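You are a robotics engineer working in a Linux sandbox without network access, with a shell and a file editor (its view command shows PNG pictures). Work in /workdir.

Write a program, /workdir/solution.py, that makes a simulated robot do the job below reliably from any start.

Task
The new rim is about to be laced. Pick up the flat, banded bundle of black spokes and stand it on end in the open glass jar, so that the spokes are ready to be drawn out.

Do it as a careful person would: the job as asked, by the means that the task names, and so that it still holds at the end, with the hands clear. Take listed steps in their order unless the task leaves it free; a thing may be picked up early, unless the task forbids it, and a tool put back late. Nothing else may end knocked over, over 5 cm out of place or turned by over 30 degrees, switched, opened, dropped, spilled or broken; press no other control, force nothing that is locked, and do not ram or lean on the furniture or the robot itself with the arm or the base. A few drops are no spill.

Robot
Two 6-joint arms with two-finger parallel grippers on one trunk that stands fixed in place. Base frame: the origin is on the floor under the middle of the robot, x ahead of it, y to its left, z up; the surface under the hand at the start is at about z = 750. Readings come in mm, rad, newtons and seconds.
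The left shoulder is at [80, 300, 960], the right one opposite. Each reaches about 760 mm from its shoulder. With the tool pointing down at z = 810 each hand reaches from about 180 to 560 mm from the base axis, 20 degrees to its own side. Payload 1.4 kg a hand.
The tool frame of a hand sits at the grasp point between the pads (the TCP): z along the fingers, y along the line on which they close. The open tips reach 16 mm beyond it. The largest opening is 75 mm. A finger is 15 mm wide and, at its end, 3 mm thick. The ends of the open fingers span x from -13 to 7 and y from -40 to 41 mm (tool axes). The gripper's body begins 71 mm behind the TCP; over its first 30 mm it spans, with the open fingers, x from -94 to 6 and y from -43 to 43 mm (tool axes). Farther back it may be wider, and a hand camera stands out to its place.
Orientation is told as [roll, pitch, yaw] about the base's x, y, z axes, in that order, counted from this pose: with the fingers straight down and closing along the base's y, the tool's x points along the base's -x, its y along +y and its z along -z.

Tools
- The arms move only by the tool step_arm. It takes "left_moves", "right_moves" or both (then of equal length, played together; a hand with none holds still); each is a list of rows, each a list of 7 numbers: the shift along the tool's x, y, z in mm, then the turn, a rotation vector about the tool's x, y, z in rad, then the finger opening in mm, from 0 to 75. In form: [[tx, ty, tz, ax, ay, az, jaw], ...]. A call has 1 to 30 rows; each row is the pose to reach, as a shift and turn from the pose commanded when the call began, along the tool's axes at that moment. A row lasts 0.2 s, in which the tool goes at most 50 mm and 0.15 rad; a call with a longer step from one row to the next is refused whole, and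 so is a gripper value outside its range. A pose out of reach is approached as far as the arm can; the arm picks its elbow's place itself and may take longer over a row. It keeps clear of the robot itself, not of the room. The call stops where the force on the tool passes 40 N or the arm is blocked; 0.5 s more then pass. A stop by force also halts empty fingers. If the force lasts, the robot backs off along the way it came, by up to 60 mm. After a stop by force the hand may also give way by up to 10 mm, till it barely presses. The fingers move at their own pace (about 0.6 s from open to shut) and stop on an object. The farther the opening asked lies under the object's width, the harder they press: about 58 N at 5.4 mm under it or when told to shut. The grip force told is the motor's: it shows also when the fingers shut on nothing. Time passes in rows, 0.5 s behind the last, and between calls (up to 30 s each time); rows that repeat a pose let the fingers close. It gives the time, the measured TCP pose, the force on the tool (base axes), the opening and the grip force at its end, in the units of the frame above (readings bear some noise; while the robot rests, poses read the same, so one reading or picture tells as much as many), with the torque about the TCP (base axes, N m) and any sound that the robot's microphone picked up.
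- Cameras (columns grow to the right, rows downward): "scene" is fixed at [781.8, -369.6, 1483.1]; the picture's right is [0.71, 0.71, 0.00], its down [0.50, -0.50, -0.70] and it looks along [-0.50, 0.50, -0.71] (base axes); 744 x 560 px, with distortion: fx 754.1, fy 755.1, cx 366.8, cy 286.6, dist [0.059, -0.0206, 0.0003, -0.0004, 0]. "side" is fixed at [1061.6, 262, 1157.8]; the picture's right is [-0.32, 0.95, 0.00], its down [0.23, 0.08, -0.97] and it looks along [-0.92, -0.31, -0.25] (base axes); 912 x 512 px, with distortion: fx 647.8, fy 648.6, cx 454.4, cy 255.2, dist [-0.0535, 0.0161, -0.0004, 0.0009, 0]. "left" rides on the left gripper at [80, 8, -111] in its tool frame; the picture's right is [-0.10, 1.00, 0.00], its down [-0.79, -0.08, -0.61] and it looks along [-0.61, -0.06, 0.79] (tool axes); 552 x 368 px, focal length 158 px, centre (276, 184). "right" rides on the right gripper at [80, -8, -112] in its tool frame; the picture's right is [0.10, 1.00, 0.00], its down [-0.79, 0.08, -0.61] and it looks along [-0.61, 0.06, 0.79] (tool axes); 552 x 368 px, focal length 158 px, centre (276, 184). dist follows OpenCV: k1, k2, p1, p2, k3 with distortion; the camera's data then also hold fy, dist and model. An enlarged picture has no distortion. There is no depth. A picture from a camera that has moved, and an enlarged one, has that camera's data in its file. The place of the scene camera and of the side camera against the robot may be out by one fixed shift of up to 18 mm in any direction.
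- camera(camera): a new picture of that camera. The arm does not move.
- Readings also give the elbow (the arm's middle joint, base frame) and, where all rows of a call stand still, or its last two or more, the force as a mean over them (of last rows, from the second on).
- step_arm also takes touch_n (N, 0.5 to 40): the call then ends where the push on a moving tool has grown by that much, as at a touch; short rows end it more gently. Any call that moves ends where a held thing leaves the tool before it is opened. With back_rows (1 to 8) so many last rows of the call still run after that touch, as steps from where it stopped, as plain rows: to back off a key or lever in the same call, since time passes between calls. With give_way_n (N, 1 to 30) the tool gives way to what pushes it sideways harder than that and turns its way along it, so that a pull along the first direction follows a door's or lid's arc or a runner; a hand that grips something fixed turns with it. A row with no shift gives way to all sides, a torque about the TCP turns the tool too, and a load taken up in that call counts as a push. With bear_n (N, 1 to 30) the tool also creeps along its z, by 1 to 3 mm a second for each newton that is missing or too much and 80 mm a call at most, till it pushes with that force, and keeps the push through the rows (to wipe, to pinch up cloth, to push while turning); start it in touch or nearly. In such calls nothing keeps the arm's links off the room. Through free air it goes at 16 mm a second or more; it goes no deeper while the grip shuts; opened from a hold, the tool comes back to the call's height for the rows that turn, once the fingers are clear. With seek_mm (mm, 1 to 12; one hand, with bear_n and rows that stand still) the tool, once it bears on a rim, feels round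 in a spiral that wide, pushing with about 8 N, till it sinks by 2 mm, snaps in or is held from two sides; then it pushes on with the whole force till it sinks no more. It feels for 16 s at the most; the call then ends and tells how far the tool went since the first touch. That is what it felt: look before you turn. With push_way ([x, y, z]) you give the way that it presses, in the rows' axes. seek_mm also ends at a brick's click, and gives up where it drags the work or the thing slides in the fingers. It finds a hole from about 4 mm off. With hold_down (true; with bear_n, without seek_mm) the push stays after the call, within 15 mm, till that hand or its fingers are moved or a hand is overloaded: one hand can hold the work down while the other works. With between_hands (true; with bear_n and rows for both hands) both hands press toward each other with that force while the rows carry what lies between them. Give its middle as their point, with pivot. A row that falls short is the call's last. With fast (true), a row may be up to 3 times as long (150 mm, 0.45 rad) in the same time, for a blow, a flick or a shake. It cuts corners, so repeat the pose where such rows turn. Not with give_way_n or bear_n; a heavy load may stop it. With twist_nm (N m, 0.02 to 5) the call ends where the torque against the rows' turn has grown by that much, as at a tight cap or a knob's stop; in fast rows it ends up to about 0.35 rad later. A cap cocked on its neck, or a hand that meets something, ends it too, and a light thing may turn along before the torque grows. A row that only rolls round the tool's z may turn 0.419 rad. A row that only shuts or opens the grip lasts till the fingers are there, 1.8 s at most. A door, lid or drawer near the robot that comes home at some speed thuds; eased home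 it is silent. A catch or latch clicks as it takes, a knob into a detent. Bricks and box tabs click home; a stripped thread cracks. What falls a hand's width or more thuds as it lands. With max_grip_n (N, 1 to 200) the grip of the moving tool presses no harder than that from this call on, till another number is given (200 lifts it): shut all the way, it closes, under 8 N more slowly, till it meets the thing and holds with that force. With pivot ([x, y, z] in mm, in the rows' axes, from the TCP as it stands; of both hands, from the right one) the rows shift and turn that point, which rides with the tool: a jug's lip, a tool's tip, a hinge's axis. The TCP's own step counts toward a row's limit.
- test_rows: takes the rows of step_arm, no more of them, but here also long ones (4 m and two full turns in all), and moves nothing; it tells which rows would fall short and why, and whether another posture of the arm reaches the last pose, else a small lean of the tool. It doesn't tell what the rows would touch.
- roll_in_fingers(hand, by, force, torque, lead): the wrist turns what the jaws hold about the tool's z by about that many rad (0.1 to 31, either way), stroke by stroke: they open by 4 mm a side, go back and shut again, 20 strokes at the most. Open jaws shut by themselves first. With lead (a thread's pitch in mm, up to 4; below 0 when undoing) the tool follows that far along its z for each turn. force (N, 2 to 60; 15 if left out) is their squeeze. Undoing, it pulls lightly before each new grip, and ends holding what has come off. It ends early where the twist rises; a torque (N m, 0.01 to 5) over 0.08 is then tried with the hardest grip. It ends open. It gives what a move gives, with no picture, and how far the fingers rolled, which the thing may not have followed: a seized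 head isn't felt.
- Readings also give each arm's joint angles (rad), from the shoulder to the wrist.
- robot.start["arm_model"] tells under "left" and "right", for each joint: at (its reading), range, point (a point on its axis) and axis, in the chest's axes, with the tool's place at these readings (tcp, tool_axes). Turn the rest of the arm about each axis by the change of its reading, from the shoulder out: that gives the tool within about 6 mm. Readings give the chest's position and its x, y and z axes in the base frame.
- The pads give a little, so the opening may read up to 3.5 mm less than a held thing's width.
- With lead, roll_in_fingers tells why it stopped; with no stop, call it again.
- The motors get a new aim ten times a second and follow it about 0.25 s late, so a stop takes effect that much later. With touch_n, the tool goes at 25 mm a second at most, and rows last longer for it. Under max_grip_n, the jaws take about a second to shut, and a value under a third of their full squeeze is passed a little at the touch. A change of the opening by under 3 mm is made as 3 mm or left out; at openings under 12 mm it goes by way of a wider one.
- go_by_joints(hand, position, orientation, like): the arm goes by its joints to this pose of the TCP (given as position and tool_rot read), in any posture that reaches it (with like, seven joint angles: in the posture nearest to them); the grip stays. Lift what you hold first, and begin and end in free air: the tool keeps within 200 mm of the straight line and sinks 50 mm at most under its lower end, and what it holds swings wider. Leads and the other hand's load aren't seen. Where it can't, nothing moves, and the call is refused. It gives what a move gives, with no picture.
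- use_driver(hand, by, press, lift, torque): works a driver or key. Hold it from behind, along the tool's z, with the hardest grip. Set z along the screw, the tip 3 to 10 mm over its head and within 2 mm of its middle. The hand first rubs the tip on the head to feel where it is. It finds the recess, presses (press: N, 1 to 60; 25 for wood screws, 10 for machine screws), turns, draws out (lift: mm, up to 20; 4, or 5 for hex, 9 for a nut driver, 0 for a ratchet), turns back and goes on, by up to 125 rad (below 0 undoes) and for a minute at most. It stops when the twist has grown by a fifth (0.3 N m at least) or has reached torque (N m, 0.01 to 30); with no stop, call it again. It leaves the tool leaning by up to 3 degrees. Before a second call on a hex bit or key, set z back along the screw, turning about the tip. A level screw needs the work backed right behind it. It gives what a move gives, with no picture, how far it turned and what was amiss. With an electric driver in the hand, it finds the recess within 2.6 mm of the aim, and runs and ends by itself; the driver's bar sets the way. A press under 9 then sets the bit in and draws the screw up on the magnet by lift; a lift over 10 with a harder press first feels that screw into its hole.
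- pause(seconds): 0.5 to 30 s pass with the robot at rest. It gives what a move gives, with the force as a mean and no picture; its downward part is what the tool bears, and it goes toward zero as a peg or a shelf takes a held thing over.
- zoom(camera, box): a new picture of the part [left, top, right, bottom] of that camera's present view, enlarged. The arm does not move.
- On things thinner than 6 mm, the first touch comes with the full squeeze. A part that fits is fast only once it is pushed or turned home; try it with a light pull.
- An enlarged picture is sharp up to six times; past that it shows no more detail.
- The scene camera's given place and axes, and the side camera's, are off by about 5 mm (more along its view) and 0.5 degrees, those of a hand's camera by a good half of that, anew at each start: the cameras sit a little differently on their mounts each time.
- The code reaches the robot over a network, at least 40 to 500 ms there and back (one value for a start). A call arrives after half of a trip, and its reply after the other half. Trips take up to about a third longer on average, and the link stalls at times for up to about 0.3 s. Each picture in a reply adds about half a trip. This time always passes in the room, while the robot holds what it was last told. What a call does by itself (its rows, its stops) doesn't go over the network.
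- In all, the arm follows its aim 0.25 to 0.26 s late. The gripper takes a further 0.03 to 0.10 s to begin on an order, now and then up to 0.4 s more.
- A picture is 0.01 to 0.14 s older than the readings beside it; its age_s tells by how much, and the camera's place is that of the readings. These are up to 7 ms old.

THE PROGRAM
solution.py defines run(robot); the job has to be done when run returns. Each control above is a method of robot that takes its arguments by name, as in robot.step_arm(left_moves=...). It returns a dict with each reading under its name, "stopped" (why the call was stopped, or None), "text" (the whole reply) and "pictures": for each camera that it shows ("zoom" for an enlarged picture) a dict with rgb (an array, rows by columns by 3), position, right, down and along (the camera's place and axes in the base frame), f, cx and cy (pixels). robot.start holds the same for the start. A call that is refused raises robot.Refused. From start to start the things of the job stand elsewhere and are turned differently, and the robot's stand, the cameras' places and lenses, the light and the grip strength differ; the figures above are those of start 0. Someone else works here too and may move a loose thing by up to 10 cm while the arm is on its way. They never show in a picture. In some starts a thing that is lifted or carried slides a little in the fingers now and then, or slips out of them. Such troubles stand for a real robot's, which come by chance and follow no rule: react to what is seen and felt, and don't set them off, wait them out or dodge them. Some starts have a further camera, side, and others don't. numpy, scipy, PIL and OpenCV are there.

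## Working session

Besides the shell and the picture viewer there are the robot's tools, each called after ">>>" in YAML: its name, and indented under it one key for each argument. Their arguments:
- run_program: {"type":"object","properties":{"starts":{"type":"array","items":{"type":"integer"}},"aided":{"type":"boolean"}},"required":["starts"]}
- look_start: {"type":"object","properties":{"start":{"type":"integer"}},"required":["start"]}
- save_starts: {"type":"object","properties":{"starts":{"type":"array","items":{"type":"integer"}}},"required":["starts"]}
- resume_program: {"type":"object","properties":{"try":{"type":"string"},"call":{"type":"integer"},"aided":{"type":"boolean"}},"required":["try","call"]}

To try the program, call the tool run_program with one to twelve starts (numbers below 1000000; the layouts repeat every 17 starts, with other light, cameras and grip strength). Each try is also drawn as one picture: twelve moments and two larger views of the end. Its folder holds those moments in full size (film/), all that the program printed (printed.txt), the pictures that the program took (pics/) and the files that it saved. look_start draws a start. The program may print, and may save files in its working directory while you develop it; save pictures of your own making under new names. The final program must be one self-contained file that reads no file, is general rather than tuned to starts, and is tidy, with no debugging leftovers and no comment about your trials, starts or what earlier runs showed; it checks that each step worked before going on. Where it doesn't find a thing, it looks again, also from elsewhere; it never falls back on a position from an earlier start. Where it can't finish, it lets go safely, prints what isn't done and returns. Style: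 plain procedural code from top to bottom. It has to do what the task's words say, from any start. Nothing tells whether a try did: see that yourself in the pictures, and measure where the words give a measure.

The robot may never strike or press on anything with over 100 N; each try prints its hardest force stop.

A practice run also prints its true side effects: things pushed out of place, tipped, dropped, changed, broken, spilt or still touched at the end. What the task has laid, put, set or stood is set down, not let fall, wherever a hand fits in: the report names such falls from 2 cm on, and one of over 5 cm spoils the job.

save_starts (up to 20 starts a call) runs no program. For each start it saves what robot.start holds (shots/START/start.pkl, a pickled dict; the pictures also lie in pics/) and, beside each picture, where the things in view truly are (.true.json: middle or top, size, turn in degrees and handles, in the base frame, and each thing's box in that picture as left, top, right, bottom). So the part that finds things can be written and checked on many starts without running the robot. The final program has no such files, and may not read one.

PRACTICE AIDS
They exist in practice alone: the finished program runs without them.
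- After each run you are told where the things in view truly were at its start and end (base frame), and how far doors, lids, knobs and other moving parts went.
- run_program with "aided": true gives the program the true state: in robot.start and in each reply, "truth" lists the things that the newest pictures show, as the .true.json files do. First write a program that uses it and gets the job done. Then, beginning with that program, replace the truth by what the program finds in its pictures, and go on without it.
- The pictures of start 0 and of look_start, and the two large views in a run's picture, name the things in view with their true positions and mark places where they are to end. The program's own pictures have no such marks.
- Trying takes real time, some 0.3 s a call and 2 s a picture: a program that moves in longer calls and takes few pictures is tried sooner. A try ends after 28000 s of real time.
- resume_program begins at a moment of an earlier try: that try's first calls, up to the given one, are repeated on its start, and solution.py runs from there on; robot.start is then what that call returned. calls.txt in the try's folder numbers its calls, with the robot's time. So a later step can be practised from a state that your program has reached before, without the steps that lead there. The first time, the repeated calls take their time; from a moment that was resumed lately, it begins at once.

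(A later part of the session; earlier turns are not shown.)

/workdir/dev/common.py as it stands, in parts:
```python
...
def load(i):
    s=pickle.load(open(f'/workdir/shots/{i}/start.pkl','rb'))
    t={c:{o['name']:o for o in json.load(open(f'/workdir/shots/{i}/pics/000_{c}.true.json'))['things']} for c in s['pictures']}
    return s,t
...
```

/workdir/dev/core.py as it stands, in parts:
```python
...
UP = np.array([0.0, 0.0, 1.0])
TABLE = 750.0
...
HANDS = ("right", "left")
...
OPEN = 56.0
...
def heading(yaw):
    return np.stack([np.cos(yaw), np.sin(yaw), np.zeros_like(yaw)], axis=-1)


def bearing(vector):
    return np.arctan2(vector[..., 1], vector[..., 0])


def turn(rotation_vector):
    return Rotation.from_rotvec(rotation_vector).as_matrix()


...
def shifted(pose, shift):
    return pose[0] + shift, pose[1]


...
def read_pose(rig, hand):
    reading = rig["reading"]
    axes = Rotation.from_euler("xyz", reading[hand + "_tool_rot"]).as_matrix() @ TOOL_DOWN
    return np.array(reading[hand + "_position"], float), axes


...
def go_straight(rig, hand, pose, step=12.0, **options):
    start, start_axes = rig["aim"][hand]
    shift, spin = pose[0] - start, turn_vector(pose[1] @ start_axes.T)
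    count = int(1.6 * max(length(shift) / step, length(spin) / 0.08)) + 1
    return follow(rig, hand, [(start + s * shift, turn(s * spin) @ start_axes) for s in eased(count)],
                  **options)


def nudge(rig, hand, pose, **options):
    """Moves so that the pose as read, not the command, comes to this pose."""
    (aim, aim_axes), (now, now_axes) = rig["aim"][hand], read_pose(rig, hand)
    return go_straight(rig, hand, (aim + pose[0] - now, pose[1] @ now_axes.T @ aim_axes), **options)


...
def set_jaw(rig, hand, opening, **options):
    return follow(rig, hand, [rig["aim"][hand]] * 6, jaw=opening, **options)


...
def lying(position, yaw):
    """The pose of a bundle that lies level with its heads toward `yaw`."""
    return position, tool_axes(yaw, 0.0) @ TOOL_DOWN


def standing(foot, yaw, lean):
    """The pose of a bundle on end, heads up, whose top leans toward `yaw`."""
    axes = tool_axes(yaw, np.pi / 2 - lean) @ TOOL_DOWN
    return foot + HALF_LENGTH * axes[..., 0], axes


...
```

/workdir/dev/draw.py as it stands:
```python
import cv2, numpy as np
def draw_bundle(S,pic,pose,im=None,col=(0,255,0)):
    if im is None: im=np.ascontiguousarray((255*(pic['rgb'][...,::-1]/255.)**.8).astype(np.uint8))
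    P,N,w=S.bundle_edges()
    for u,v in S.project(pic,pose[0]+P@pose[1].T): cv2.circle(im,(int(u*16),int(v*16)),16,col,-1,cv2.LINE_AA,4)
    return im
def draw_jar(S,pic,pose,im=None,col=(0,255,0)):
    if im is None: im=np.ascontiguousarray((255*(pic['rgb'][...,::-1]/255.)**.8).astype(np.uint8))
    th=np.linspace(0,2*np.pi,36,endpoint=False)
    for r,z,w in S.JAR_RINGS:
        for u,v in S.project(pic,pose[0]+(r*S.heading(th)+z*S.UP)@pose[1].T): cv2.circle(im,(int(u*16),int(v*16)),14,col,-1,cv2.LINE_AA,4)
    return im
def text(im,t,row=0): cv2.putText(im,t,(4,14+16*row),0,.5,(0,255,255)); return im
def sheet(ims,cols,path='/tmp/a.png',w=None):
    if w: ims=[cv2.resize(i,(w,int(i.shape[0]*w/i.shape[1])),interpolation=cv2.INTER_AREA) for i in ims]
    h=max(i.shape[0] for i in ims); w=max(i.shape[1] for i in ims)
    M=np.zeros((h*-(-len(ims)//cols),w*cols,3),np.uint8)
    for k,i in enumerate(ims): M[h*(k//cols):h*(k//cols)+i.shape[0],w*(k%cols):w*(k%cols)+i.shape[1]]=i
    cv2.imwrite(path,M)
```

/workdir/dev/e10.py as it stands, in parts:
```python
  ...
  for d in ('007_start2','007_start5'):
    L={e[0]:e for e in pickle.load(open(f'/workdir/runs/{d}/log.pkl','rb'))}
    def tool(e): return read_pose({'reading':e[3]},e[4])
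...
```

>>> run_program:
  starts: [5,13]
  aided: true

```text
start 5: the program ran to its end; ended at 86 s after 44 calls; force stops 0; side effects: none; picture: runs/008_start5/film.png
truly, at the start (base frame, mm): bundle of spokes middle [418.0, -110.0, 752.0], turned 89.0 degrees; glass jar middle [600.0, 100.0, 801.0], turned -90.0 degrees; spoke nipple middle [663.0, 340.0, 876.0], turned 37.0 degrees; spoke nipple middle [658.0, 374.0, 870.0], turned 27.0 degrees; spanner middle [635.0, -300.0, 754.0], turned -78.0 degrees; spoke nipple middle [675.0, 306.0, 878.0], turned 32.0 degrees; spoke nipple middle [661.0, 409.0, 863.0], turned 42.0 degrees; spoke nipple middle [694.0, 276.0, 878.0], turned 31.0 degrees; spoke nipple middle [718.0, 250.0, 875.0], turned 34.0 degrees; spoke 3 anticlockwise of the valve hole middle [721.0, 358.0, 842.0], turned to -0.0 degrees (shut 0.0, open 25.0); spoke 5 anticlockwise of the valve hole middle [724.0, 342.0, 842.0], turned to 0.0 degrees (shut 0.0, open 25.0); spoke 4 anticlockwise of the valve hole middle [728.0, 368.0, 867.0], turned to -0.0 degrees (shut 0.0, open 25.0); spoke nipple middle [748.0, 231.0, 870.0], turned 22.0 degrees; spoke 6 anticlockwise of the valve hole middle [756.0, 309.0, 867.0], turned to -0.0 degrees (shut 0.0, open 25.0); spoke 1 anticlockwise of the valve hole middle [733.0, 419.0, 825.0], turned to -0.0 degrees (shut 0.0, open 25.0); spoke 7 anticlockwise of the valve hole middle [765.0, 292.0, 842.0], turned to 0.0 degrees (shut 0.0, open 25.0)
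truly, at the end (base frame, mm): bundle of spokes middle [605.0, 99.0, 815.0], turned 8.0 degrees; glass jar middle [601.0, 99.0, 801.0], turned -88.0 degrees; spoke nipple middle [658.0, 374.0, 870.0], turned 27.0 degrees; spoke nipple middle [661.0, 409.0, 863.0], turned 42.0 degrees; spoke nipple middle [663.0, 340.0, 876.0], turned 37.0 degrees; spoke nipple middle [675.0, 306.0, 878.0], turned 32.0 degrees; spanner middle [635.0, -300.0, 754.0], turned -78.0 degrees; kitchen scale tare button middle [644.0, -575.0, 769.0], slid to -0.0 (shut 0.0, open 2.0); spoke nipple middle [694.0, 276.0, 878.0], turned 31.0 degrees; spoke 2 anticlockwise of the valve hole middle [727.0, 383.0, 862.0], turned to -0.0 degrees (shut 0.0, open 25.0); spoke 3 anticlockwise of the valve hole middle [721.0, 358.0, 842.0], turned to -0.0 degrees (shut 0.0, open 25.0); spoke 4 anticlockwise of the valve hole middle [728.0, 368.0, 867.0], turned to -0.0 degrees (shut 0.0, open 25.0); spoke 5 anticlockwise of the valve hole middle [724.0, 342.0, 842.0], turned to 0.0 degrees (shut 0.0, open 25.0); spoke 1 anticlockwise of the valve hole middle [733.0, 419.0, 825.0], turned to -0.0 degrees (shut 0.0, open 25.0); spoke nipple middle [718.0, 250.0, 875.0], turned 34.0 degrees; spoke 28 anticlockwise of the valve hole middle [753.0, 440.0, 846.0], turned to -0.0 degrees (shut 0.0, open 25.0)
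truly, parts that move: spoke 3 anticlockwise of the valve hole turns from 0 (shut) to 25 (open) degrees: -0 at the start, -0 to -0 on the way, -0 at the end; spoke 5 anticlockwise of the valve hole turns from 0 (shut) to 25 (open) degrees: 0 at the start, 0 to 0 on the way, 0 at the end; spoke 4 anticlockwise of the valve hole turns from 0 (shut) to 25 (open) degrees: -0 at the start, -0 to -0 on the way, -0 at the end; spoke 6 anticlockwise of the valve hole turns from 0 (shut) to 25 (open) degrees: -0 at the start, -0 to -0 on the way, -0 at the end; spoke 1 anticlockwise of the valve hole turns from 0 (shut) to 25 (open) degrees: -0 at the start, -0 to -0 on the way, -0 at the end; spoke 7 anticlockwise of the valve hole turns from 0 (shut) to 25 (open) degrees: 0 at the start, 0 to 0 on the way, 0 at the end; kitchen scale tare button slides from 0 (shut) to 2 (open) mm: -0 at the start, -0 to -0 on the way, -0 at the end; spoke 27 anticlockwise of the valve hole turns from 0 (shut) to 25 (open) degrees: -0 at the start, -0 to -0 on the way, -0 at the end

start 13: the program ran to its end; ended at 135 s after 70 calls; force stops 0; side effects: none; picture: runs/008_start13/film.png
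truly, at the start (base frame, mm): bundle of spokes middle [403.0, -68.0, 752.0], turned 43.0 degrees; glass jar middle [550.0, 100.0, 801.0], turned -90.0 degrees; spoke nipple middle [613.0, 340.0, 876.0], turned 37.0 degrees; spoke nipple middle [625.0, 306.0, 878.0], turned 32.0 degrees; spanner middle [585.0, -300.0, 754.0], turned -78.0 degrees; spoke nipple middle [644.0, 276.0, 878.0], turned 31.0 degrees; spoke nipple middle [668.0, 250.0, 875.0], turned 34.0 degrees; spoke 3 anticlockwise of the valve hole middle [671.0, 358.0, 842.0], turned to -0.0 degrees (shut 0.0, open 25.0); spoke 5 anticlockwise of the valve hole middle [674.0, 342.0, 842.0], turned to 0.0 degrees (shut 0.0, open 25.0); spoke 4 anticlockwise of the valve hole middle [678.0, 368.0, 867.0], turned to -0.0 degrees (shut 0.0, open 25.0); spoke 2 anticlockwise of the valve hole middle [677.0, 383.0, 862.0], turned to -0.0 degrees (shut 0.0, open 25.0); spoke nipple middle [698.0, 231.0, 870.0], turned 22.0 degrees; spoke 6 anticlockwise of the valve hole middle [706.0, 309.0, 867.0], turned to -0.0 degrees (shut 0.0, open 25.0); spoke 1 anticlockwise of the valve hole middle [683.0, 419.0, 825.0], turned to -0.0 degrees (shut 0.0, open 25.0); spoke 7 anticlockwise of the valve hole middle [715.0, 292.0, 842.0], turned to 0.0 degrees (shut 0.0, open 25.0); spoke 8 anticlockwise of the valve hole middle [718.0, 299.0, 868.0], turned to 0.0 degrees (shut 0.0, open 25.0)
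truly, at the end (base frame, mm): bundle of spokes middle [544.0, 99.0, 815.0], turned -148.0 degrees; glass jar middle [549.0, 101.0, 801.0], turned -92.0 degrees; spoke nipple middle [613.0, 340.0, 876.0], turned 37.0 degrees; spoke nipple middle [625.0, 306.0, 878.0], turned 32.0 degrees; spanner middle [585.0, -300.0, 754.0], turned -78.0 degrees; spoke nipple middle [644.0, 276.0, 878.0], turned 31.0 degrees; kitchen scale tare button middle [594.0, -575.0, 769.0], slid to -0.0 (shut 0.0, open 2.0); spoke 2 anticlockwise of the valve hole middle [677.0, 383.0, 862.0], turned to -0.0 degrees (shut 0.0, open 25.0); spoke 3 anticlockwise of the valve hole middle [671.0, 358.0, 842.0], turned to -0.0 degrees (shut 0.0, open 25.0); spoke 4 anticlockwise of the valve hole middle [678.0, 368.0, 867.0], turned to -0.0 degrees (shut 0.0, open 25.0); spoke 5 anticlockwise of the valve hole middle [674.0, 342.0, 842.0], turned to 0.0 degrees (shut 0.0, open 25.0); spoke 1 anticlockwise of the valve hole middle [683.0, 419.0, 825.0], turned to -0.0 degrees (shut 0.0, open 25.0); spoke 27 anticlockwise of the valve hole middle [693.0, 432.0, 822.0], turned to -0.0 degrees (shut 0.0, open 25.0); spoke nipple middle [668.0, 250.0, 875.0], turned 34.0 degrees; spoke 28 anticlockwise of the valve hole middle [703.0, 440.0, 846.0], turned to -0.0 degrees (shut 0.0, open 25.0); spoke 6 anticlockwise of the valve hole middle [706.0, 309.0, 867.0], turned to -0.0 degrees (shut 0.0, open 25.0)
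truly, parts that move: spoke 3 anticlockwise of the valve hole turns from 0 (shut) to 25 (open) degrees: -0 at the start, -0 to -0 on the way, -0 at the end; spoke 5 anticlockwise of the valve hole turns from 0 (shut) to 25 (open) degrees: 0 at the start, 0 to 0 on the way, 0 at the end; spoke 4 anticlockwise of the valve hole turns from 0 (shut) to 25 (open) degrees: -0 at the start, -0 to -0 on the way, -0 at the end; spoke 2 anticlockwise of the valve hole turns from 0 (shut) to 25 (open) degrees: -0 at the start, -0 to -0 on the way, -0 at the end; spoke 6 anticlockwise of the valve hole turns from 0 (shut) to 25 (open) degrees: -0 at the start, -0 to -0 on the way, -0 at the end; spoke 1 anticlockwise of the valve hole turns from 0 (shut) to 25 (open) degrees: -0 at the start, -0 to -0 on the way, -0 at the end; spoke 7 anticlockwise of the valve hole turns from 0 (shut) to 25 (open) degrees: 0 at the start, 0 to 0 on the way, 0 at the end; spoke 8 anticlockwise of the valve hole turns from 0 (shut) to 25 (open) degrees: 0 at the start, 0 to 0 on the way, 0 at the end
```

```bash
cd /workdir; cat runs/008_start5/log.txt; echo; cat runs/008_start13/log.txt
```

```text
find_jar 0.73
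fit_jar scene q0.81 at[605.  93. 750.] d[ 1.  1. -0.] tilt[ 0. -0.] err[ 5. -7. -0.]
find_bundle 0.91
fit_bundle scene q0.83 at[ 420. -115.  752.] d[ 2.  0. -0.] [ 0. -0.  0.] err[ 2. -5. -0.] tilt 0
choose_plan 1.00 right u52 face -1 tilt -0.17 yaw 88
find_bundle 0.89
fit_bundle right q0.98 at[ 413. -116.  752.] d[1. 0. 0.] [ 1.  3. -2.] err[-5. -6.  0.] tilt 0
fit_bundle right q0.99 at[ 416. -114.  753.] d[ 2. -3.  1.] [ 1. -0.  0.] err[-2. -4.  1.] tilt 0
fit_bundle right q0.99 at[ 417. -114.  756.] d[ 0. -1.  3.] [-0. -0.  0.] err[-1. -4.  4.] tilt 0
touch_down True t29 at[418. -57. 769.] lag[ 2.  2. 18.] F[-2. -2.  6.] gap 56.0
set_jaw True t31 at[418. -57. 769.] lag[ 3.  2. 18.] F[2. 2. 6.] gap 37.8
fit_bundle right q1.00 at[ 417. -113.  755.] d[ 0.  1. -1.] [-0. -0.  1.] err[ 1. -3.  3.] tilt 0
find_jar 0.54
fit_jar right q0.72 at[606.  97. 743.] d[-5. -3.  5.] tilt[-1. -1.] err[ 6. -3. -7.]
fit_bundle right q0.99 at[472.  95. 932.] d[ 0. -0. -1.] [ 0. -0. -0.] err[ 3. -3. -3.] tilt 59
find_jar 0.05
fit_jar right q0.22 at[602. 101. 745.] d[ 0.  3. -4.] tilt[-1. -0.] err[ 2.  1. -5.]
touch_down True t68 at[625. 112. 880.] lag[ 1.  1. 16.] F[-5. -4.  4.] gap 37.8
find_jar 0.11
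fit_jar right q0.42 at[618. 116. 747.] d[ 0. -1. -2.] tilt[-1.  1.] err[16. 16. -3.]
set_jaw True t73 at[625. 112. 881.] lag[ 1.  1. 17.] F[ 1.  0. -0.] gap 55.7
find_jar 0.21
fit_jar right q0.40 at[605.  83. 756.] d[-1. -2.  2.] tilt[0. 0.] err[  4. -16.   6.]
fit_bundle right q0.00 at[629. 120. 824.] d[0. 0. 0.] [0. 0. 0.] err[24. 21.  9.] tilt 54

find_jar 0.77
fit_jar scene q0.83 at[552.  97. 750.] d[ 0.  1. -0.] tilt[ 0. -0.] err[ 2. -3. -0.]
find_bundle 0.92
fit_bundle scene q0.80 at[407. -70. 754.] d[3. 0. 2.] [-1. -0. -0.] err[ 4. -2.  2.] tilt 0
choose_plan 0.88 right u-55 face -1 tilt 0.00 yaw 44 -> [407. -70. 754.] 101
find_bundle 0.90
fit_bundle right q0.96 at[405. -59. 752.] d[-0.  1.  0.] [1. 0. 2.] err[2. 9. 0.] tilt 0
fit_bundle right q0.95 at[405. -59. 752.] d[-0. -0. -1.] [ 0. -1.  0.] err[ 2.  9. -0.] tilt 0
fit_bundle right q0.96 at[406. -61. 751.] d[-0. -2. -0.] [-0. -0. -0.] err[ 3.  7. -1.] tilt 0
touch_down True t26 at[ 368. -101.  765.] lag[ 3.  2. 17.] F[-2. -1.  9.] gap 55.8
set_jaw True t28 at[ 368. -101.  765.] lag[ 3.  2. 18.] F[1. 0. 9.] gap 37.5
fit_bundle right q0.78 at[407. -62. 751.] d[ 0. -1. -1.] [-0. -0.  1.] err[ 2.  7. -1.] tilt 0
touch_down True t44 at[ 418. -110.  766.] lag[-1.  2. 16.] F[-1.  1.  8.] gap 37.5
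set_jaw True t46 at[ 416. -111.  766.] lag[-2.  2. 17.] F[0. 1. 0.] gap 56.4
find_jar 0.77
fit_jar scene q0.84 at[552.  97. 750.] d[ 0.  1. -0.] tilt[-0. -0.] err[ 2. -3. -0.]
find_bundle 0.93
fit_bundle scene q0.88 at[409. -68. 752.] d[ 3. -1. -0.] [ 1. -0. -0.] err[ 4. -3. -0.] tilt 0
choose_plan 1.00 right u52 face -1 tilt -0.17 yaw 100
find_bundle 0.91
fit_bundle right q0.99 at[405. -54. 750.] d[ 1. -0. -2.] [-1.  1.  2.] err[ 0. 11. -2.] tilt 0
fit_bundle right q0.99 at[407. -55. 750.] d[-1. -1. -1.] [ 2. -1.  0.] err[ 2. 10. -2.] tilt 0
fit_bundle right q1.00 at[408. -55. 750.] d[-0. -1.  0.] [-0. -0.  0.] err[ 3. 10. -2.] tilt 0
touch_down True t80 at[396.  -0. 768.] lag[ 1.  1. 22.] F[-3. -2.  7.] gap 56.4
set_jaw True t82 at[397.   0. 767.] lag[ 2.  1. 22.] F[-3. -2.  7.] gap 37.5
fit_bundle right q0.99 at[410. -56. 749.] d[-1. -2. -1.] [ 0. -0. -1.] err[ 4.  9. -3.] tilt 0
find_jar 0.56
fit_jar right q0.71 at[562. 111. 758.] d[-11.  -4.   9.] tilt[ 0. -1.] err[12. 11.  8.]
fit_bundle right q0.97 at[430. 130. 933.] d[ 0.  0. -5.] [ 0. -4.  0.] err[7. 6. 7.] tilt 61
find_jar 0.08
fit_jar right q0.19 at[561. 101. 759.] d[ 7.  2. -6.] tilt[-1. -1.] err[11.  1.  9.]
touch_down True t118 at[578. 124. 900.] lag[ 1.  1. 15.] F[-0. -0.  3.] gap 37.5
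find_jar 0.17
fit_jar right q0.38 at[561. 146. 769.] d[ 8.  7. -1.] tilt[ 0. -2.] err[ 6. 40. 19.]
set_jaw True t122 at[578. 124. 900.] lag[ 1.  1. 15.] F[ 1. -0.  1.] gap 55.5
find_jar 0.32
fit_jar right q0.40 at[557. 103. 759.] d[-1. -0.  0.] tilt[-0.  0.] err[8. 2. 9.]
fit_bundle right q0.34 at[588. 129. 856.] d[16. -1.  4.] [11. 43. -5.] err[44. 30. 41.] tilt 126
```

View /workdir/runs/008_start13/film.png

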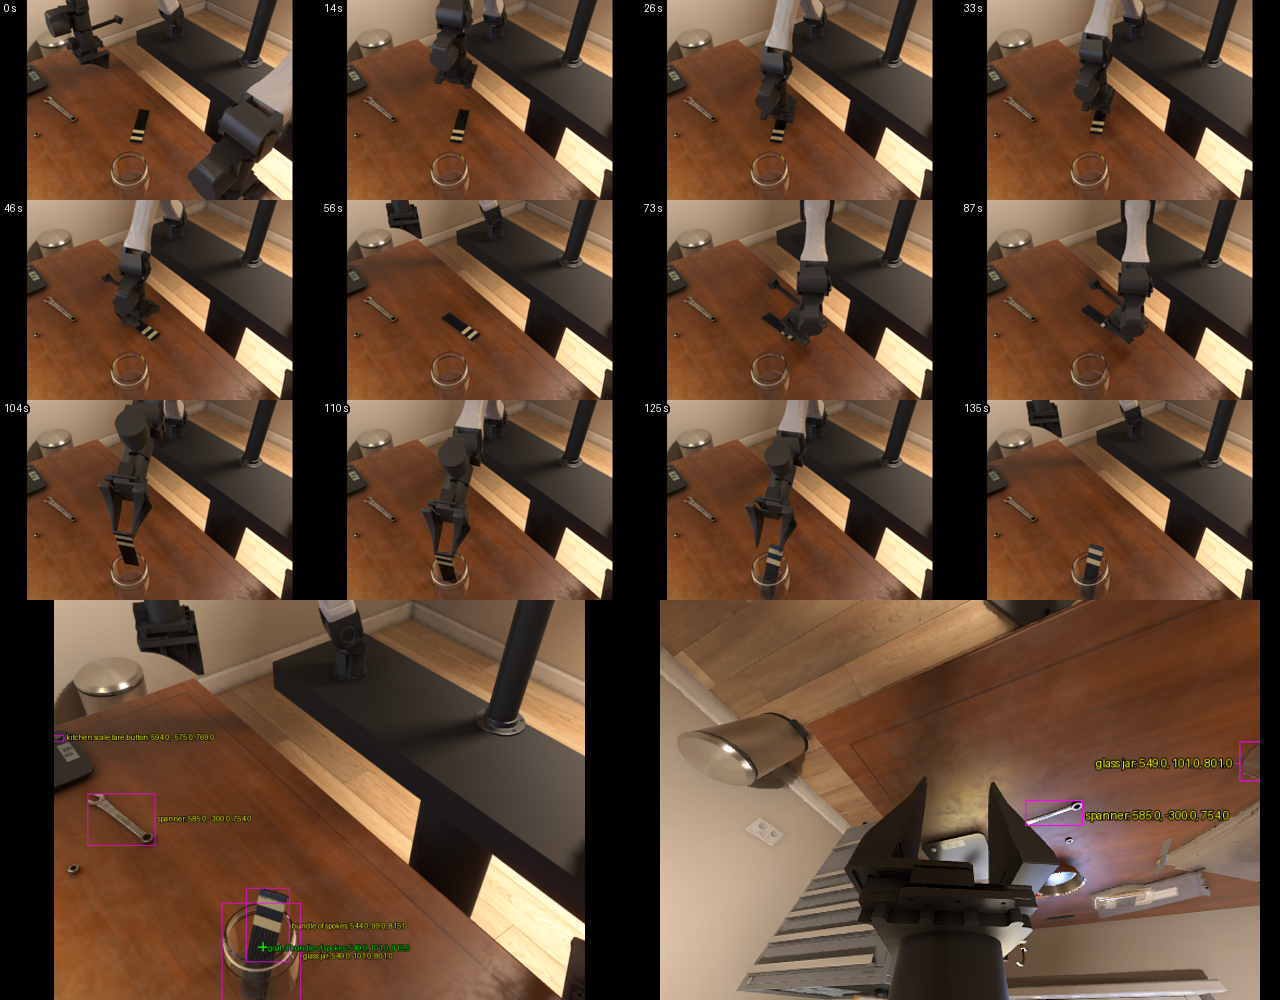

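```bash
cd /workdir/dev; cat > show.py <<'E'
import sys,pickle,cv2,numpy as np
import core as S
from draw import *
# show.py run first last [cols]
ims=[]
for spec in sys.argv[1].split(','):
    d,a,b=spec.split(':')
    L=pickle.load(open(f'/workdir/runs/{d}/log.pkl','rb'))
    idx=[i for i,e in enumerate(L) if e['k'] in('camera','zoom')]
    for i in idx[int(a):int(b) if b else None]:
        e=L[i]; pic=e['pic']; im=np.ascontiguousarray((255*(pic['rgb'][...,::-1]/255.)**.8).astype(np.uint8))
        for f in L[i+1:]:
            if f['k'] in('camera','zoom'): break
            if f['k']=='fit_bundle': draw_bundle(S,pic,f['res'][1],im)
            if f['k']=='fit_jar': draw_jar(S,pic,(f['res'][1],np.eye(3)),im)
        ims.append(text(im,f"{d} {idx.index(i)} {e['cam']} t{e['reading']['clock']:.0f}"))
        print(idx.index(i),e['k'],e['cam'],round(e['reading']['clock']),[(o['name'][:5],o['centre'],o['yaw'],o.get('tilt'),o.get('foot_top_z')) for o in e['truth'] or []])
sheet(ims,int(sys.argv[2]) if len(sys.argv)>2 else 3,w=int(sys.argv[3]) if len(sys.argv)>3 else 552)
E
python3 show.py 008_start5:-12: 3; python3 show.py 008_start13:-12: 3 >/tmp/o.txt; cat /tmp/o.txt;  python3 show.py 008_start5:-12: 3 >/dev/null
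```

```text
Traceback (most recent call last):
  File "/workdir/dev/show.py", line 16, in <module>
    ims.append(text(im,f"{d} {idx.index(i)} {e['cam']} t{e['reading']['clock']:.0f}"))
                                                         ~~~~~~~~~~~~^^^^^^^^^
KeyError: 'clock'
Traceback (most recent call last):
  File "/workdir/dev/show.py", line 16, in <module>
    ims.append(text(im,f"{d} {idx.index(i)} {e['cam']} t{e['reading']['clock']:.0f}"))
                                                         ~~~~~~~~~~~~^^^^^^^^^
KeyError: 'clock'
Traceback (most recent call last):
  File "/workdir/dev/show.py", line 16, in <module>
    ims.append(text(im,f"{d} {idx.index(i)} {e['cam']} t{e['reading']['clock']:.0f}"))
                                                         ~~~~~~~~~~~~^^^^^^^^^
KeyError: 'clock'
```

View /tmp/a.png

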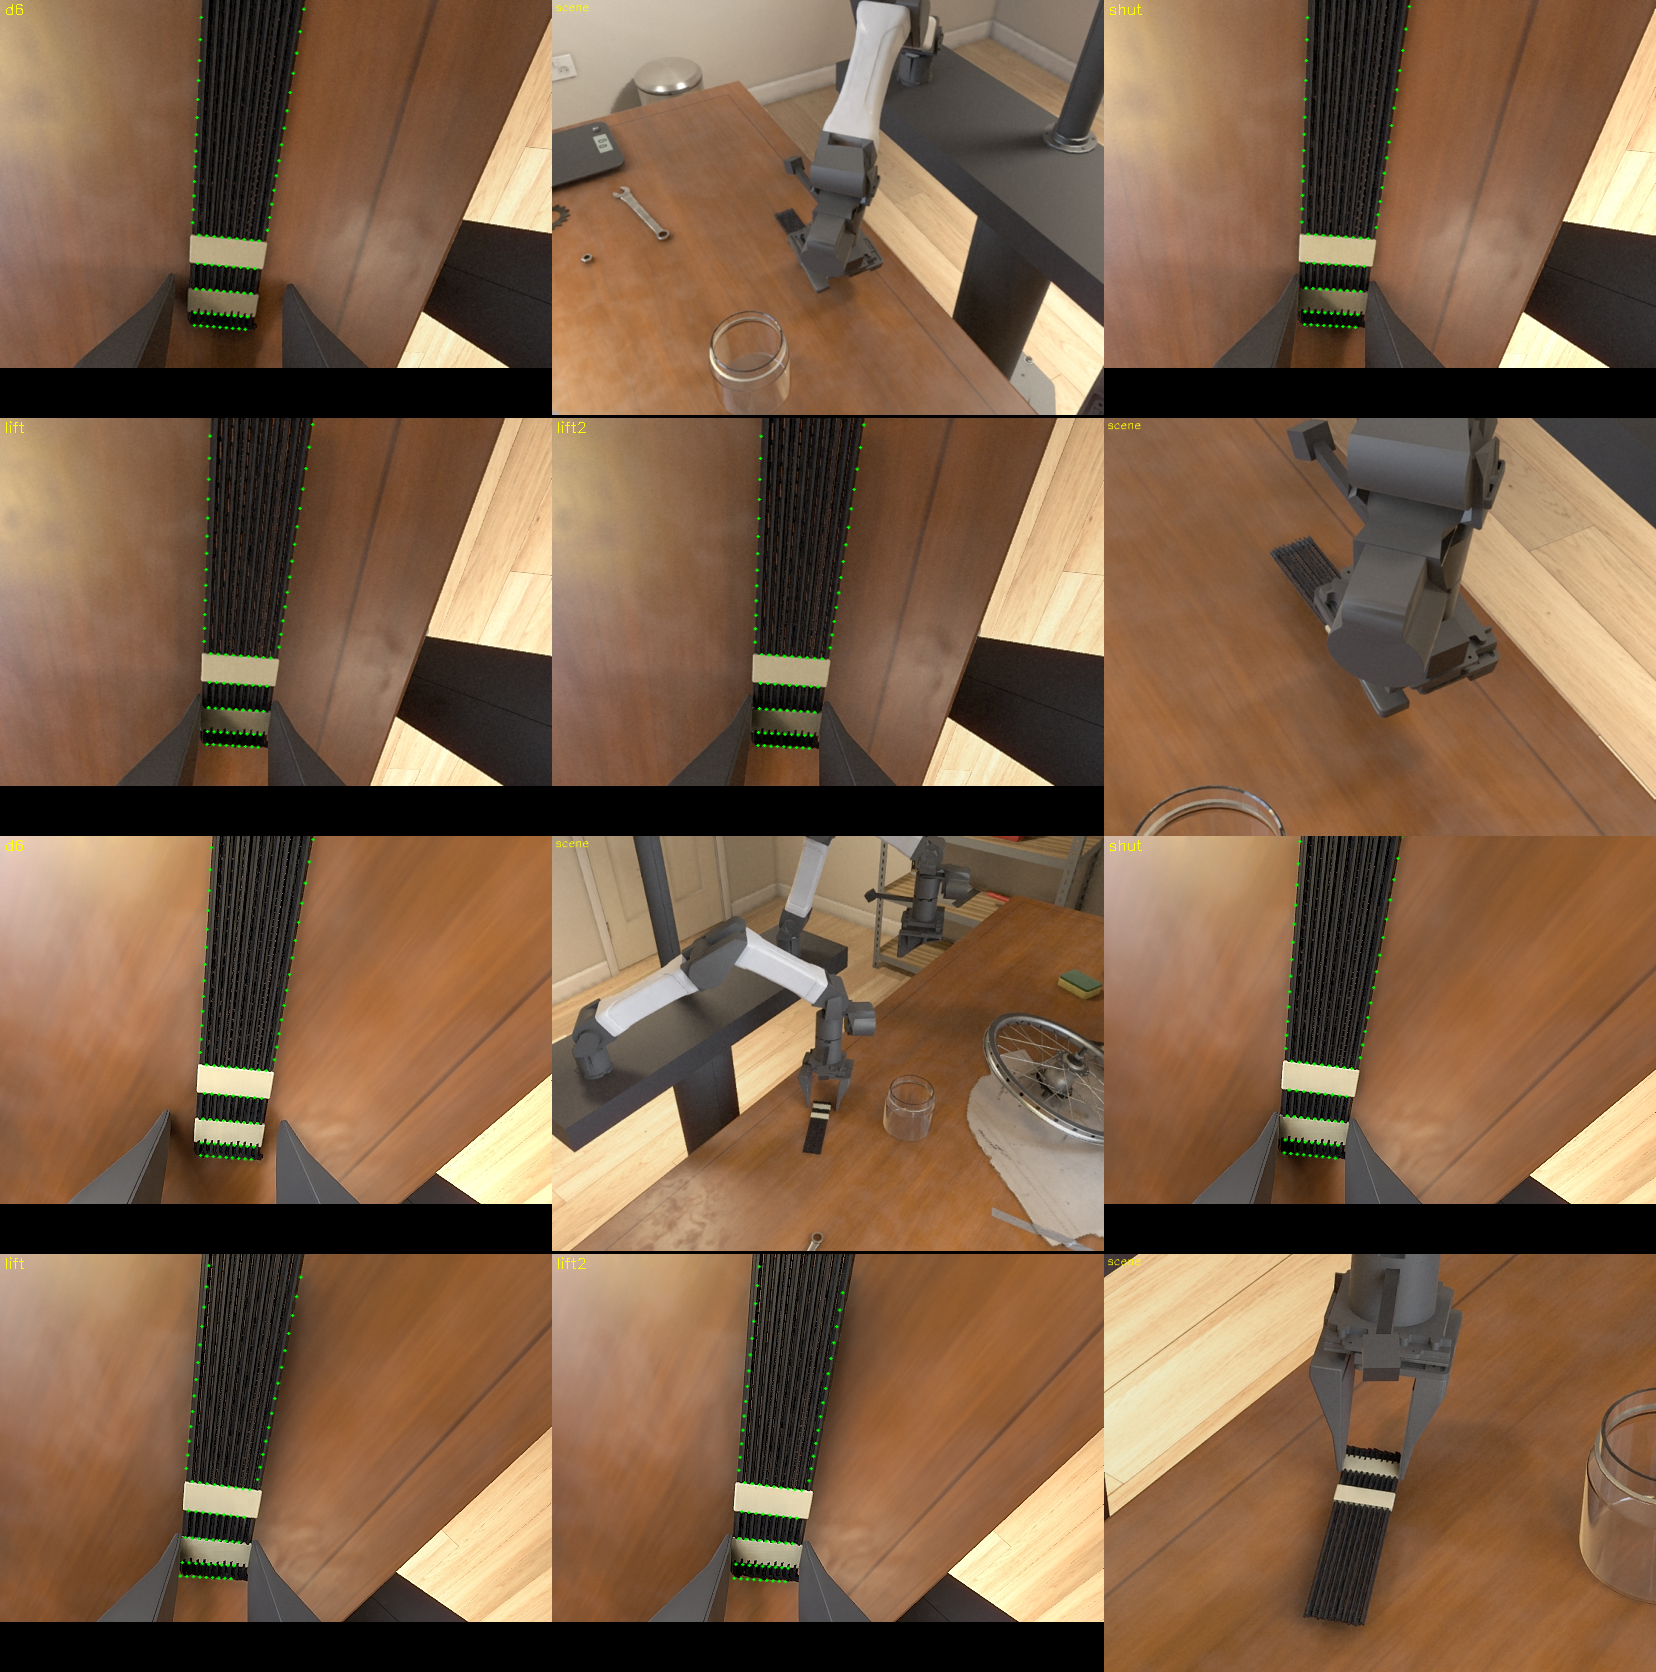

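```bash
cd /workdir/dev; sed -i "s/ t{e\['reading'\]\['clock'\]:.0f}//; s/round(e\['reading'\]\['clock'\]),//" show.py; rm /tmp/a.png; python3 show.py 008_start13:-12: 3;  python3 show.py 008_start5:-12: 3 480
```

```text
22 camera right [('bundl', [423.0, 124.0, 926.0], 46.0, 61, [860.0, 992.0]), ('glass', [550.0, 100.0, 801.0], -90.0, 0, [750.0, 853.0])]
23 zoom right [('bundl', [423.0, 124.0, 926.0], 46.0, 61, [860.0, 992.0]), ('glass', [550.0, 100.0, 801.0], -90.0, 0, [750.0, 853.0])]
24 zoom right [('bundl', [423.0, 124.0, 926.0], 46.0, 61, [860.0, 992.0]), ('glass', [550.0, 100.0, 801.0], -90.0, 0, [750.0, 853.0])]
25 camera right [('bundl', [567.0, 121.0, 941.0], 29.0, 84, [867.0, 1015.0]), ('glass', [550.0, 100.0, 801.0], -90.0, 0, [750.0, 853.0])]
26 camera right [('bundl', [566.0, 119.0, 879.0], 30.0, 84, [805.0, 953.0]), ('glass', [550.0, 100.0, 801.0], -90.0, 0, [750.0, 853.0])]
27 zoom right [('bundl', [566.0, 119.0, 879.0], 30.0, 84, [805.0, 953.0]), ('glass', [550.0, 100.0, 801.0], -90.0, 0, [750.0, 853.0])]
28 camera right [('bundl', [583.0, 129.0, 828.0], 30.0, 85, [754.0, 903.0]), ('glass', [555.0, 106.0, 806.0], -90.0, 8, [745.0, 867.0])]
29 zoom right [('bundl', [584.0, 129.0, 828.0], 30.0, 85, [754.0, 903.0]), ('glass', [555.0, 106.0, 806.0], -90.0, 8, [745.0, 867.0])]
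30 camera right [('bundl', [544.0, 99.0, 815.0], -148.0, 126, [754.0, 877.0]), ('glass', [549.0, 101.0, 801.0], -92.0, 0, [750.0, 853.0])]
31 camera right [('bundl', [544.0, 99.0, 815.0], -148.0, 126, [754.0, 877.0]), ('glass', [549.0, 101.0, 801.0], -92.0, 0, [750.0, 853.0])]
32 zoom right [('bundl', [544.0, 99.0, 815.0], -148.0, 126, [754.0, 877.0]), ('glass', [549.0, 101.0, 801.0], -92.0, 0, [750.0, 853.0])]
33 zoom right [('bundl', [544.0, 99.0, 815.0], -148.0, 126, [754.0, 877.0]), ('glass', [549.0, 101.0, 801.0], -92.0, 0, [750.0, 853.0])]
11 camera right [('bundl', [469.0, 98.0, 935.0], 54.0, 59, [870.0, 1000.0]), ('glass', [600.0, 100.0, 801.0], -90.0, 0, [750.0, 853.0])]
12 zoom right [('bundl', [469.0, 98.0, 935.0], 54.0, 59, [870.0, 1000.0]), ('glass', [600.0, 100.0, 801.0], -90.0, 0, [750.0, 853.0])]
13 zoom right [('bundl', [469.0, 98.0, 935.0], 54.0, 59, [870.0, 1000.0]), ('glass', [600.0, 100.0, 801.0], -90.0, 0, [750.0, 853.0])]
14 camera right [('bundl', [610.0, 108.0, 942.0], 46.0, 82, [868.0, 1016.0]), ('glass', [600.0, 100.0, 801.0], -90.0, 0, [750.0, 853.0])]
15 camera right [('bundl', [610.0, 106.0, 879.0], 45.0, 82, [805.0, 953.0]), ('glass', [600.0, 100.0, 801.0], -90.0, 0, [750.0, 853.0])]
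16 zoom right [('bundl', [610.0, 106.0, 879.0], 45.0, 82, [805.0, 953.0]), ('glass', [600.0, 100.0, 801.0], -90.0, 0, [750.0, 853.0])]
17 camera right [('bundl', [625.0, 117.0, 828.0], 46.0, 83, [754.0, 902.0]), ('glass', [602.0, 100.0, 803.0], -88.0, 2, [749.0, 856.0])]
18 zoom right [('bundl', [625.0, 117.0, 828.0], 46.0, 83, [754.0, 902.0]), ('glass', [602.0, 100.0, 803.0], -88.0, 2, [749.0, 856.0])]
19 camera right [('bundl', [603.0, 109.0, 819.0], 13.0, 59, [754.0, 883.0]), ('glass', [601.0, 99.0, 801.0], -88.0, 0, [750.0, 853.0])]
20 camera right [('bundl', [605.0, 99.0, 815.0], 8.0, 54, [754.0, 877.0]), ('glass', [601.0, 99.0, 801.0], -88.0, 0, [750.0, 853.0])]
21 zoom right [('bundl', [605.0, 99.0, 815.0], 8.0, 54, [754.0, 877.0]), ('glass', [601.0, 99.0, 801.0], -88.0, 0, [750.0, 853.0])]
22 zoom right [('bundl', [605.0, 99.0, 815.0], 8.0, 54, [754.0, 877.0]), ('glass', [601.0, 99.0, 801.0], -88.0, 0, [750.0, 853.0])]
```

View /tmp/a.png

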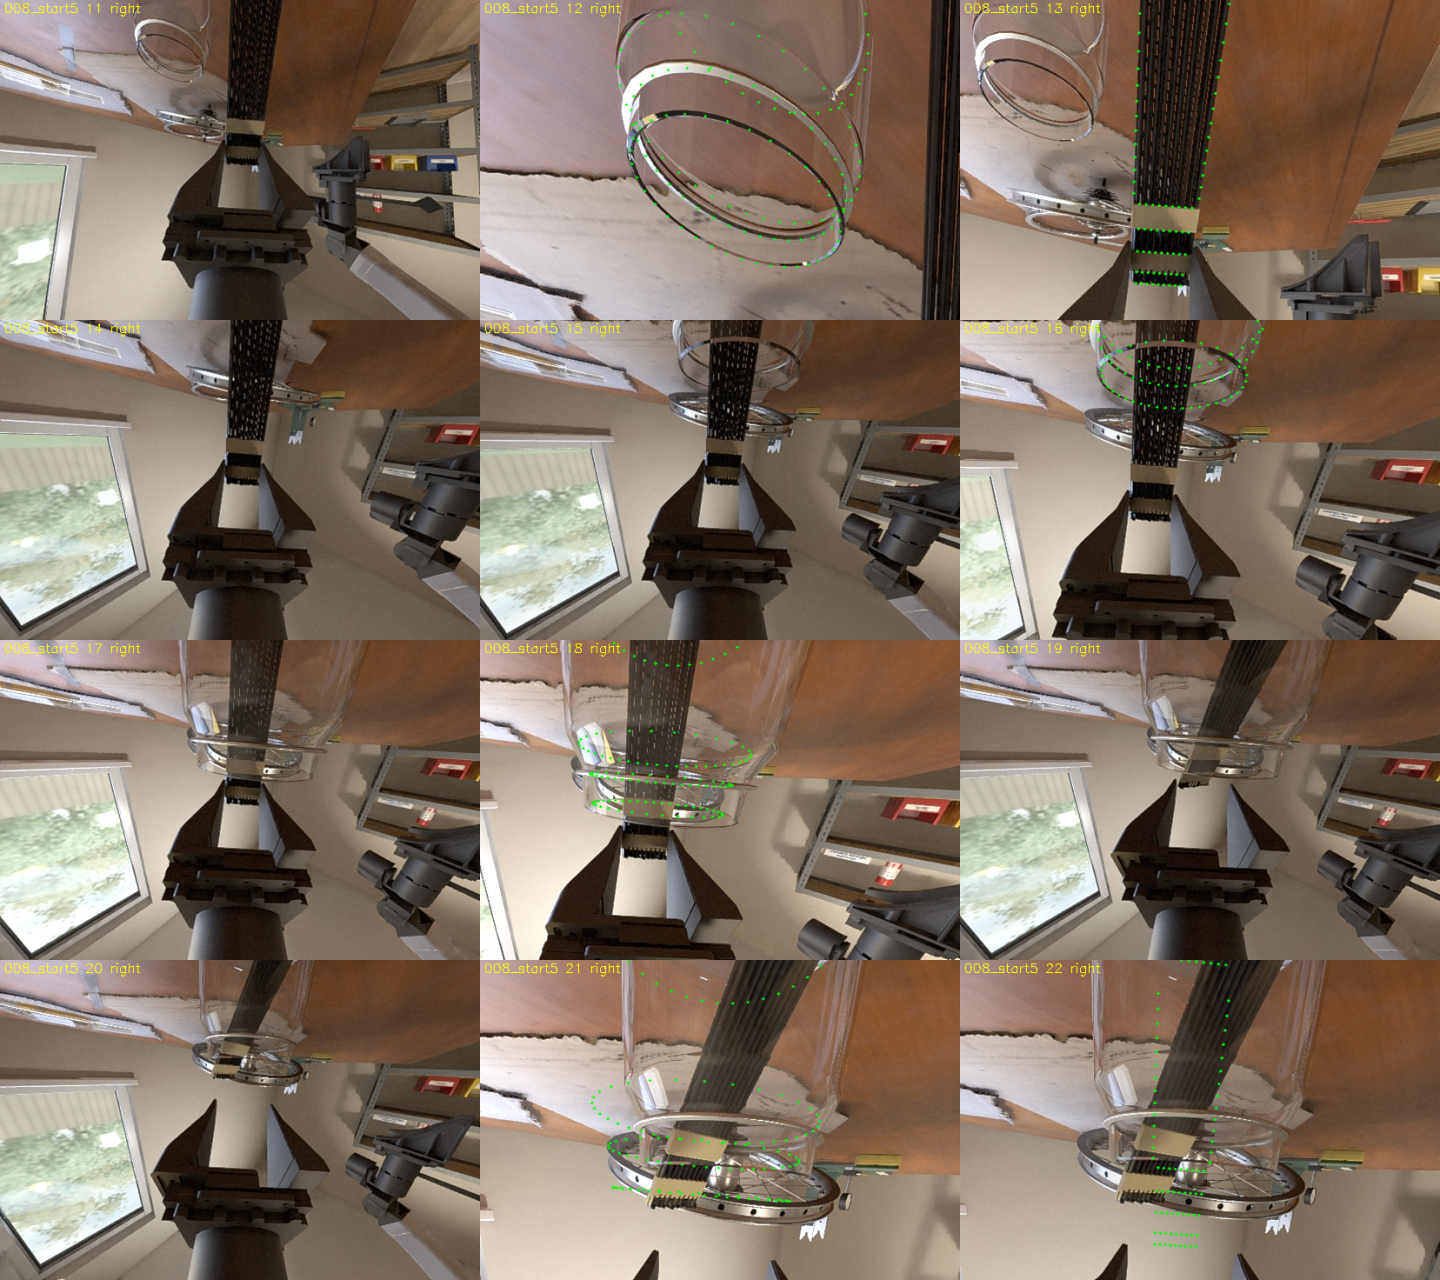

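```bash
cd /workdir/dev; tail -22 ../runs/008_start5/calls.txt | cut -c1-150; cat > t_rel.py <<'E'

def run(robot):
    np.set_printoptions(precision=1, suppress=True, linewidth=200)
    h='right'
    rig={'robot':robot,'reading':robot.pause(seconds=.5),'jaw':{h:0. for h in HANDS}}
    rig['aim']={k:read_pose(rig,k) for k in HANDS}
    def truth(tag):
        T={o['name']:o for o in robot.camera(camera=h)['truth']}
        b,j=T['bundle of spokes'],T['glass jar']
        t,y=np.radians(b['tilt']),np.radians(b['yaw'])
        ax=np.cos(t)*heading(y)+np.sin(t)*UP
        if b['tilt']>90: ax=abs(np.cos(t))*heading(y)+np.sin(t)*UP
        foot=np.array(b['centre'])-74*ax; jar=np.r_[j['centre'][:2],TABLE]
        A=lying(foot,bearing(read_pose(rig,h)[1][:,2]))[1]
        print(tag,'foot',A.T@(foot-jar),'lean',np.degrees(A.T@ax)[:2],'jar',j['centre'],j['tilt'])
        return foot,ax,jar
    yaw=bearing(read_pose(rig,h)[1][:,2])
    for dz in (40,18,12):
        foot,ax,jar=truth('servo')
        want=standing(jar+dz*UP+FOOT*heading(yaw),yaw,np.radians(LEAN_))
        wax=want[1][:,0]; Rm=turn(np.cross(ax,wax))
        P,A=read_pose(rig,h)
        nudge(rig,h,(jar+dz*UP+FOOT*heading(yaw)+Rm@(P-foot),Rm@A),step=6)
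    truth('before')
    go_straight(rig,h,shifted(rig['aim'][h],-18*UP),step=4); truth('down')
    set_jaw(rig,h,OPEN); truth('open')
    now=read_pose(rig,h)
    go_straight(rig,h,shifted(now,-60*now[1][:,2]+10*UP)); truth('back')
    for k in range(3):
        robot.pause(seconds=20); truth('wait')
FOOT=10; LEAN_=10
E
cat core.py t_rel.py > ../solution.py
```

```text
23 46.6 s step_arm
24 47.0 s camera
25 48.0 s zoom
26 48.8 s zoom
27 53.9 s step_arm
28 55.0 s step_arm
29 55.4 s camera
30 59.1 s step_arm
31 59.5 s camera
32 60.1 s zoom
33 63.8 s step_arm
34 66.6 s step_arm
35 68.0 s step_arm
36 68.5 s camera
37 69.2 s zoom
38 72.7 s step_arm
39 73.1 s camera
40 76.2 s step_arm
41 76.6 s camera
42 77.2 s zoom
43 78.0 s zoom
44 85.8 s step_arm
```

>>> resume_program:
  try: "008_start5"
  call: 30
  aided: true

```text
start 5: the program ran to its end; ended at 143 s after 20 calls; force stops 0; side effects: none; picture: runs/009_start5/film.png
truly, at the start (base frame, mm): bundle of spokes middle [418.0, -110.0, 752.0], turned 89.0 degrees; glass jar middle [600.0, 100.0, 801.0], turned -90.0 degrees; spoke nipple middle [663.0, 340.0, 876.0], turned 37.0 degrees; spoke nipple middle [658.0, 374.0, 870.0], turned 27.0 degrees; spanner middle [635.0, -300.0, 754.0], turned -78.0 degrees; spoke nipple middle [675.0, 306.0, 878.0], turned 32.0 degrees; spoke nipple middle [661.0, 409.0, 863.0], turned 42.0 degrees; spoke nipple middle [694.0, 276.0, 878.0], turned 31.0 degrees; spoke nipple middle [718.0, 250.0, 875.0], turned 34.0 degrees; spoke 3 anticlockwise of the valve hole middle [721.0, 358.0, 842.0], turned to -0.0 degrees (shut 0.0, open 25.0); spoke 5 anticlockwise of the valve hole middle [724.0, 342.0, 842.0], turned to 0.0 degrees (shut 0.0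, open 25.0); spoke 4 anticlockwise of the valve hole middle [728.0, 368.0, 867.0], turned to -0.0 degrees (shut 0.0, open 25.0); spoke nipple middle [748.0, 231.0, 870.0], turned 22.0 degrees; spoke 6 anticlockwise of the valve hole middle [756.0, 309.0, 867.0], turned to -0.0 degrees (shut 0.0, open 25.0); spoke 1 anticlockwise of the valve hole middle [733.0, 419.0, 825.0], turned to -0.0 degrees (shut 0.0, open 25.0); spoke 7 anticlockwise of the valve hole middle [765.0, 292.0, 842.0], turned to 0.0 degrees (shut 0.0, open 25.0)
truly, at the end (base frame, mm): bundle of spokes middle [619.0, 120.0, 828.0], turned 47.0 degrees; glass jar middle [600.0, 100.0, 801.0], turned -90.0 degrees; spoke nipple middle [718.0, 250.0, 875.0], turned 34.0 degrees; spoke nipple middle [694.0, 276.0, 878.0], turned 31.0 degrees; spoke nipple middle [748.0, 231.0, 870.0], turned 22.0 degrees; spoke nipple middle [675.0, 306.0, 878.0], turned 32.0 degrees; spoke nipple middle [663.0, 340.0, 876.0], turned 37.0 degrees; spoke 7 anticlockwise of the valve hole middle [765.0, 292.0, 842.0], turned to 0.0 degrees (shut 0.0, open 25.0); spoke 6 anticlockwise of the valve hole middle [756.0, 309.0, 867.0], turned to -0.0 degrees (shut 0.0, open 25.0); spoke nipple middle [658.0, 374.0, 870.0], turned 27.0 degrees; spoke 5 anticlockwise of the valve hole middle [724.0, 342.0, 842.0], turned to 0.0 degrees (shut 0.0, open 25.0); spoke 3 anticlockwise of the valve hole middle [721.0, 358.0, 842.0], turned to -0.0 degrees (shut 0.0, open 25.0); spoke 4 anticlockwise of the valve hole middle [728.0, 368.0, 867.0], turned to -0.0 degrees (shut 0.0, open 25.0); spoke nipple middle [661.0, 409.0, 863.0], turned 42.0 degrees; worn rim middle [811.0, 370.0, 825.0], turned 140.0 degrees; axle nut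 middle [740.0, -235.0, 754.0], turned -90.0 degrees
truly, parts that move: spoke 3 anticlockwise of the valve hole turns from 0 (shut) to 25 (open) degrees: -0 at the start, -0 to -0 on the way, -0 at the end; spoke 5 anticlockwise of the valve hole turns from 0 (shut) to 25 (open) degrees: 0 at the start, 0 to 0 on the way, 0 at the end; spoke 4 anticlockwise of the valve hole turns from 0 (shut) to 25 (open) degrees: -0 at the start, -0 to -0 on the way, -0 at the end; spoke 6 anticlockwise of the valve hole turns from 0 (shut) to 25 (open) degrees: -0 at the start, -0 to -0 on the way, -0 at the end; spoke 1 anticlockwise of the valve hole turns from 0 (shut) to 25 (open) degrees: -0 at the start, -0 to -0 on the way, -0 at the end; spoke 7 anticlockwise of the valve hole turns from 0 (shut) to 25 (open) degrees: 0 at the start, 0 to 0 on the way, 0 at the end; kitchen scale tare button slides from 0 (shut) to 2 (open) mm: -0 at the start, -0 to -0 on the way, -0 at the end; spoke 27 anticlockwise of the valve hole turns from 0 (shut) to 25 (open) degrees: -0 at the start, -0 to -0 on the way, -0 at the end
servo foot [ 0.9 -2.9 55.7] lean [ 8.  -0.3] jar [600.0, 100.0, 801.0] 0
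servo foot [ 8.9 -5.1 36.1] lean [ 9.9 -0.6] jar [600.0, 100.0, 801.0] 0
servo foot [11.2 -1.2 23.1] lean [9.9 0.1] jar [600.0, 100.0, 801.0] 0
before foot [10.6  1.2 10.1] lean [ 9.9 -0.1] jar [600.0, 100.0, 801.0] 0
down foot [16.8 -0.3  4.9] lean [9.  0.4] jar [600.0, 100.0, 802.0] 0
open foot [16.  -0.2  4.9] lean [ 9.  -0.2] jar [600.0, 100.0, 801.0] 0
back foot [16.  -0.4  4.9] lean [ 9.  -0.1] jar [600.0, 100.0, 801.0] 0
wait foot [16.  -0.4  4.9] lean [ 9.  -0.1] jar [600.0, 100.0, 801.0] 0
wait foot [16.  -0.4  4.9] lean [ 9.  -0.1] jar [600.0, 100.0, 801.0] 0
wait foot [16.  -0.4  4.9] lean [ 9.  -0.1] jar [600.0, 100.0, 801.0] 0
```

```bash
cd /workdir/dev; sed -i 's/^FOOT=.*/FOOT=-8; LEAN_=10/; s/for k in range(3)/for k in range(2)/' t_rel.py; cat core.py t_rel.py > ../solution.py
```

```text
(no output)
```

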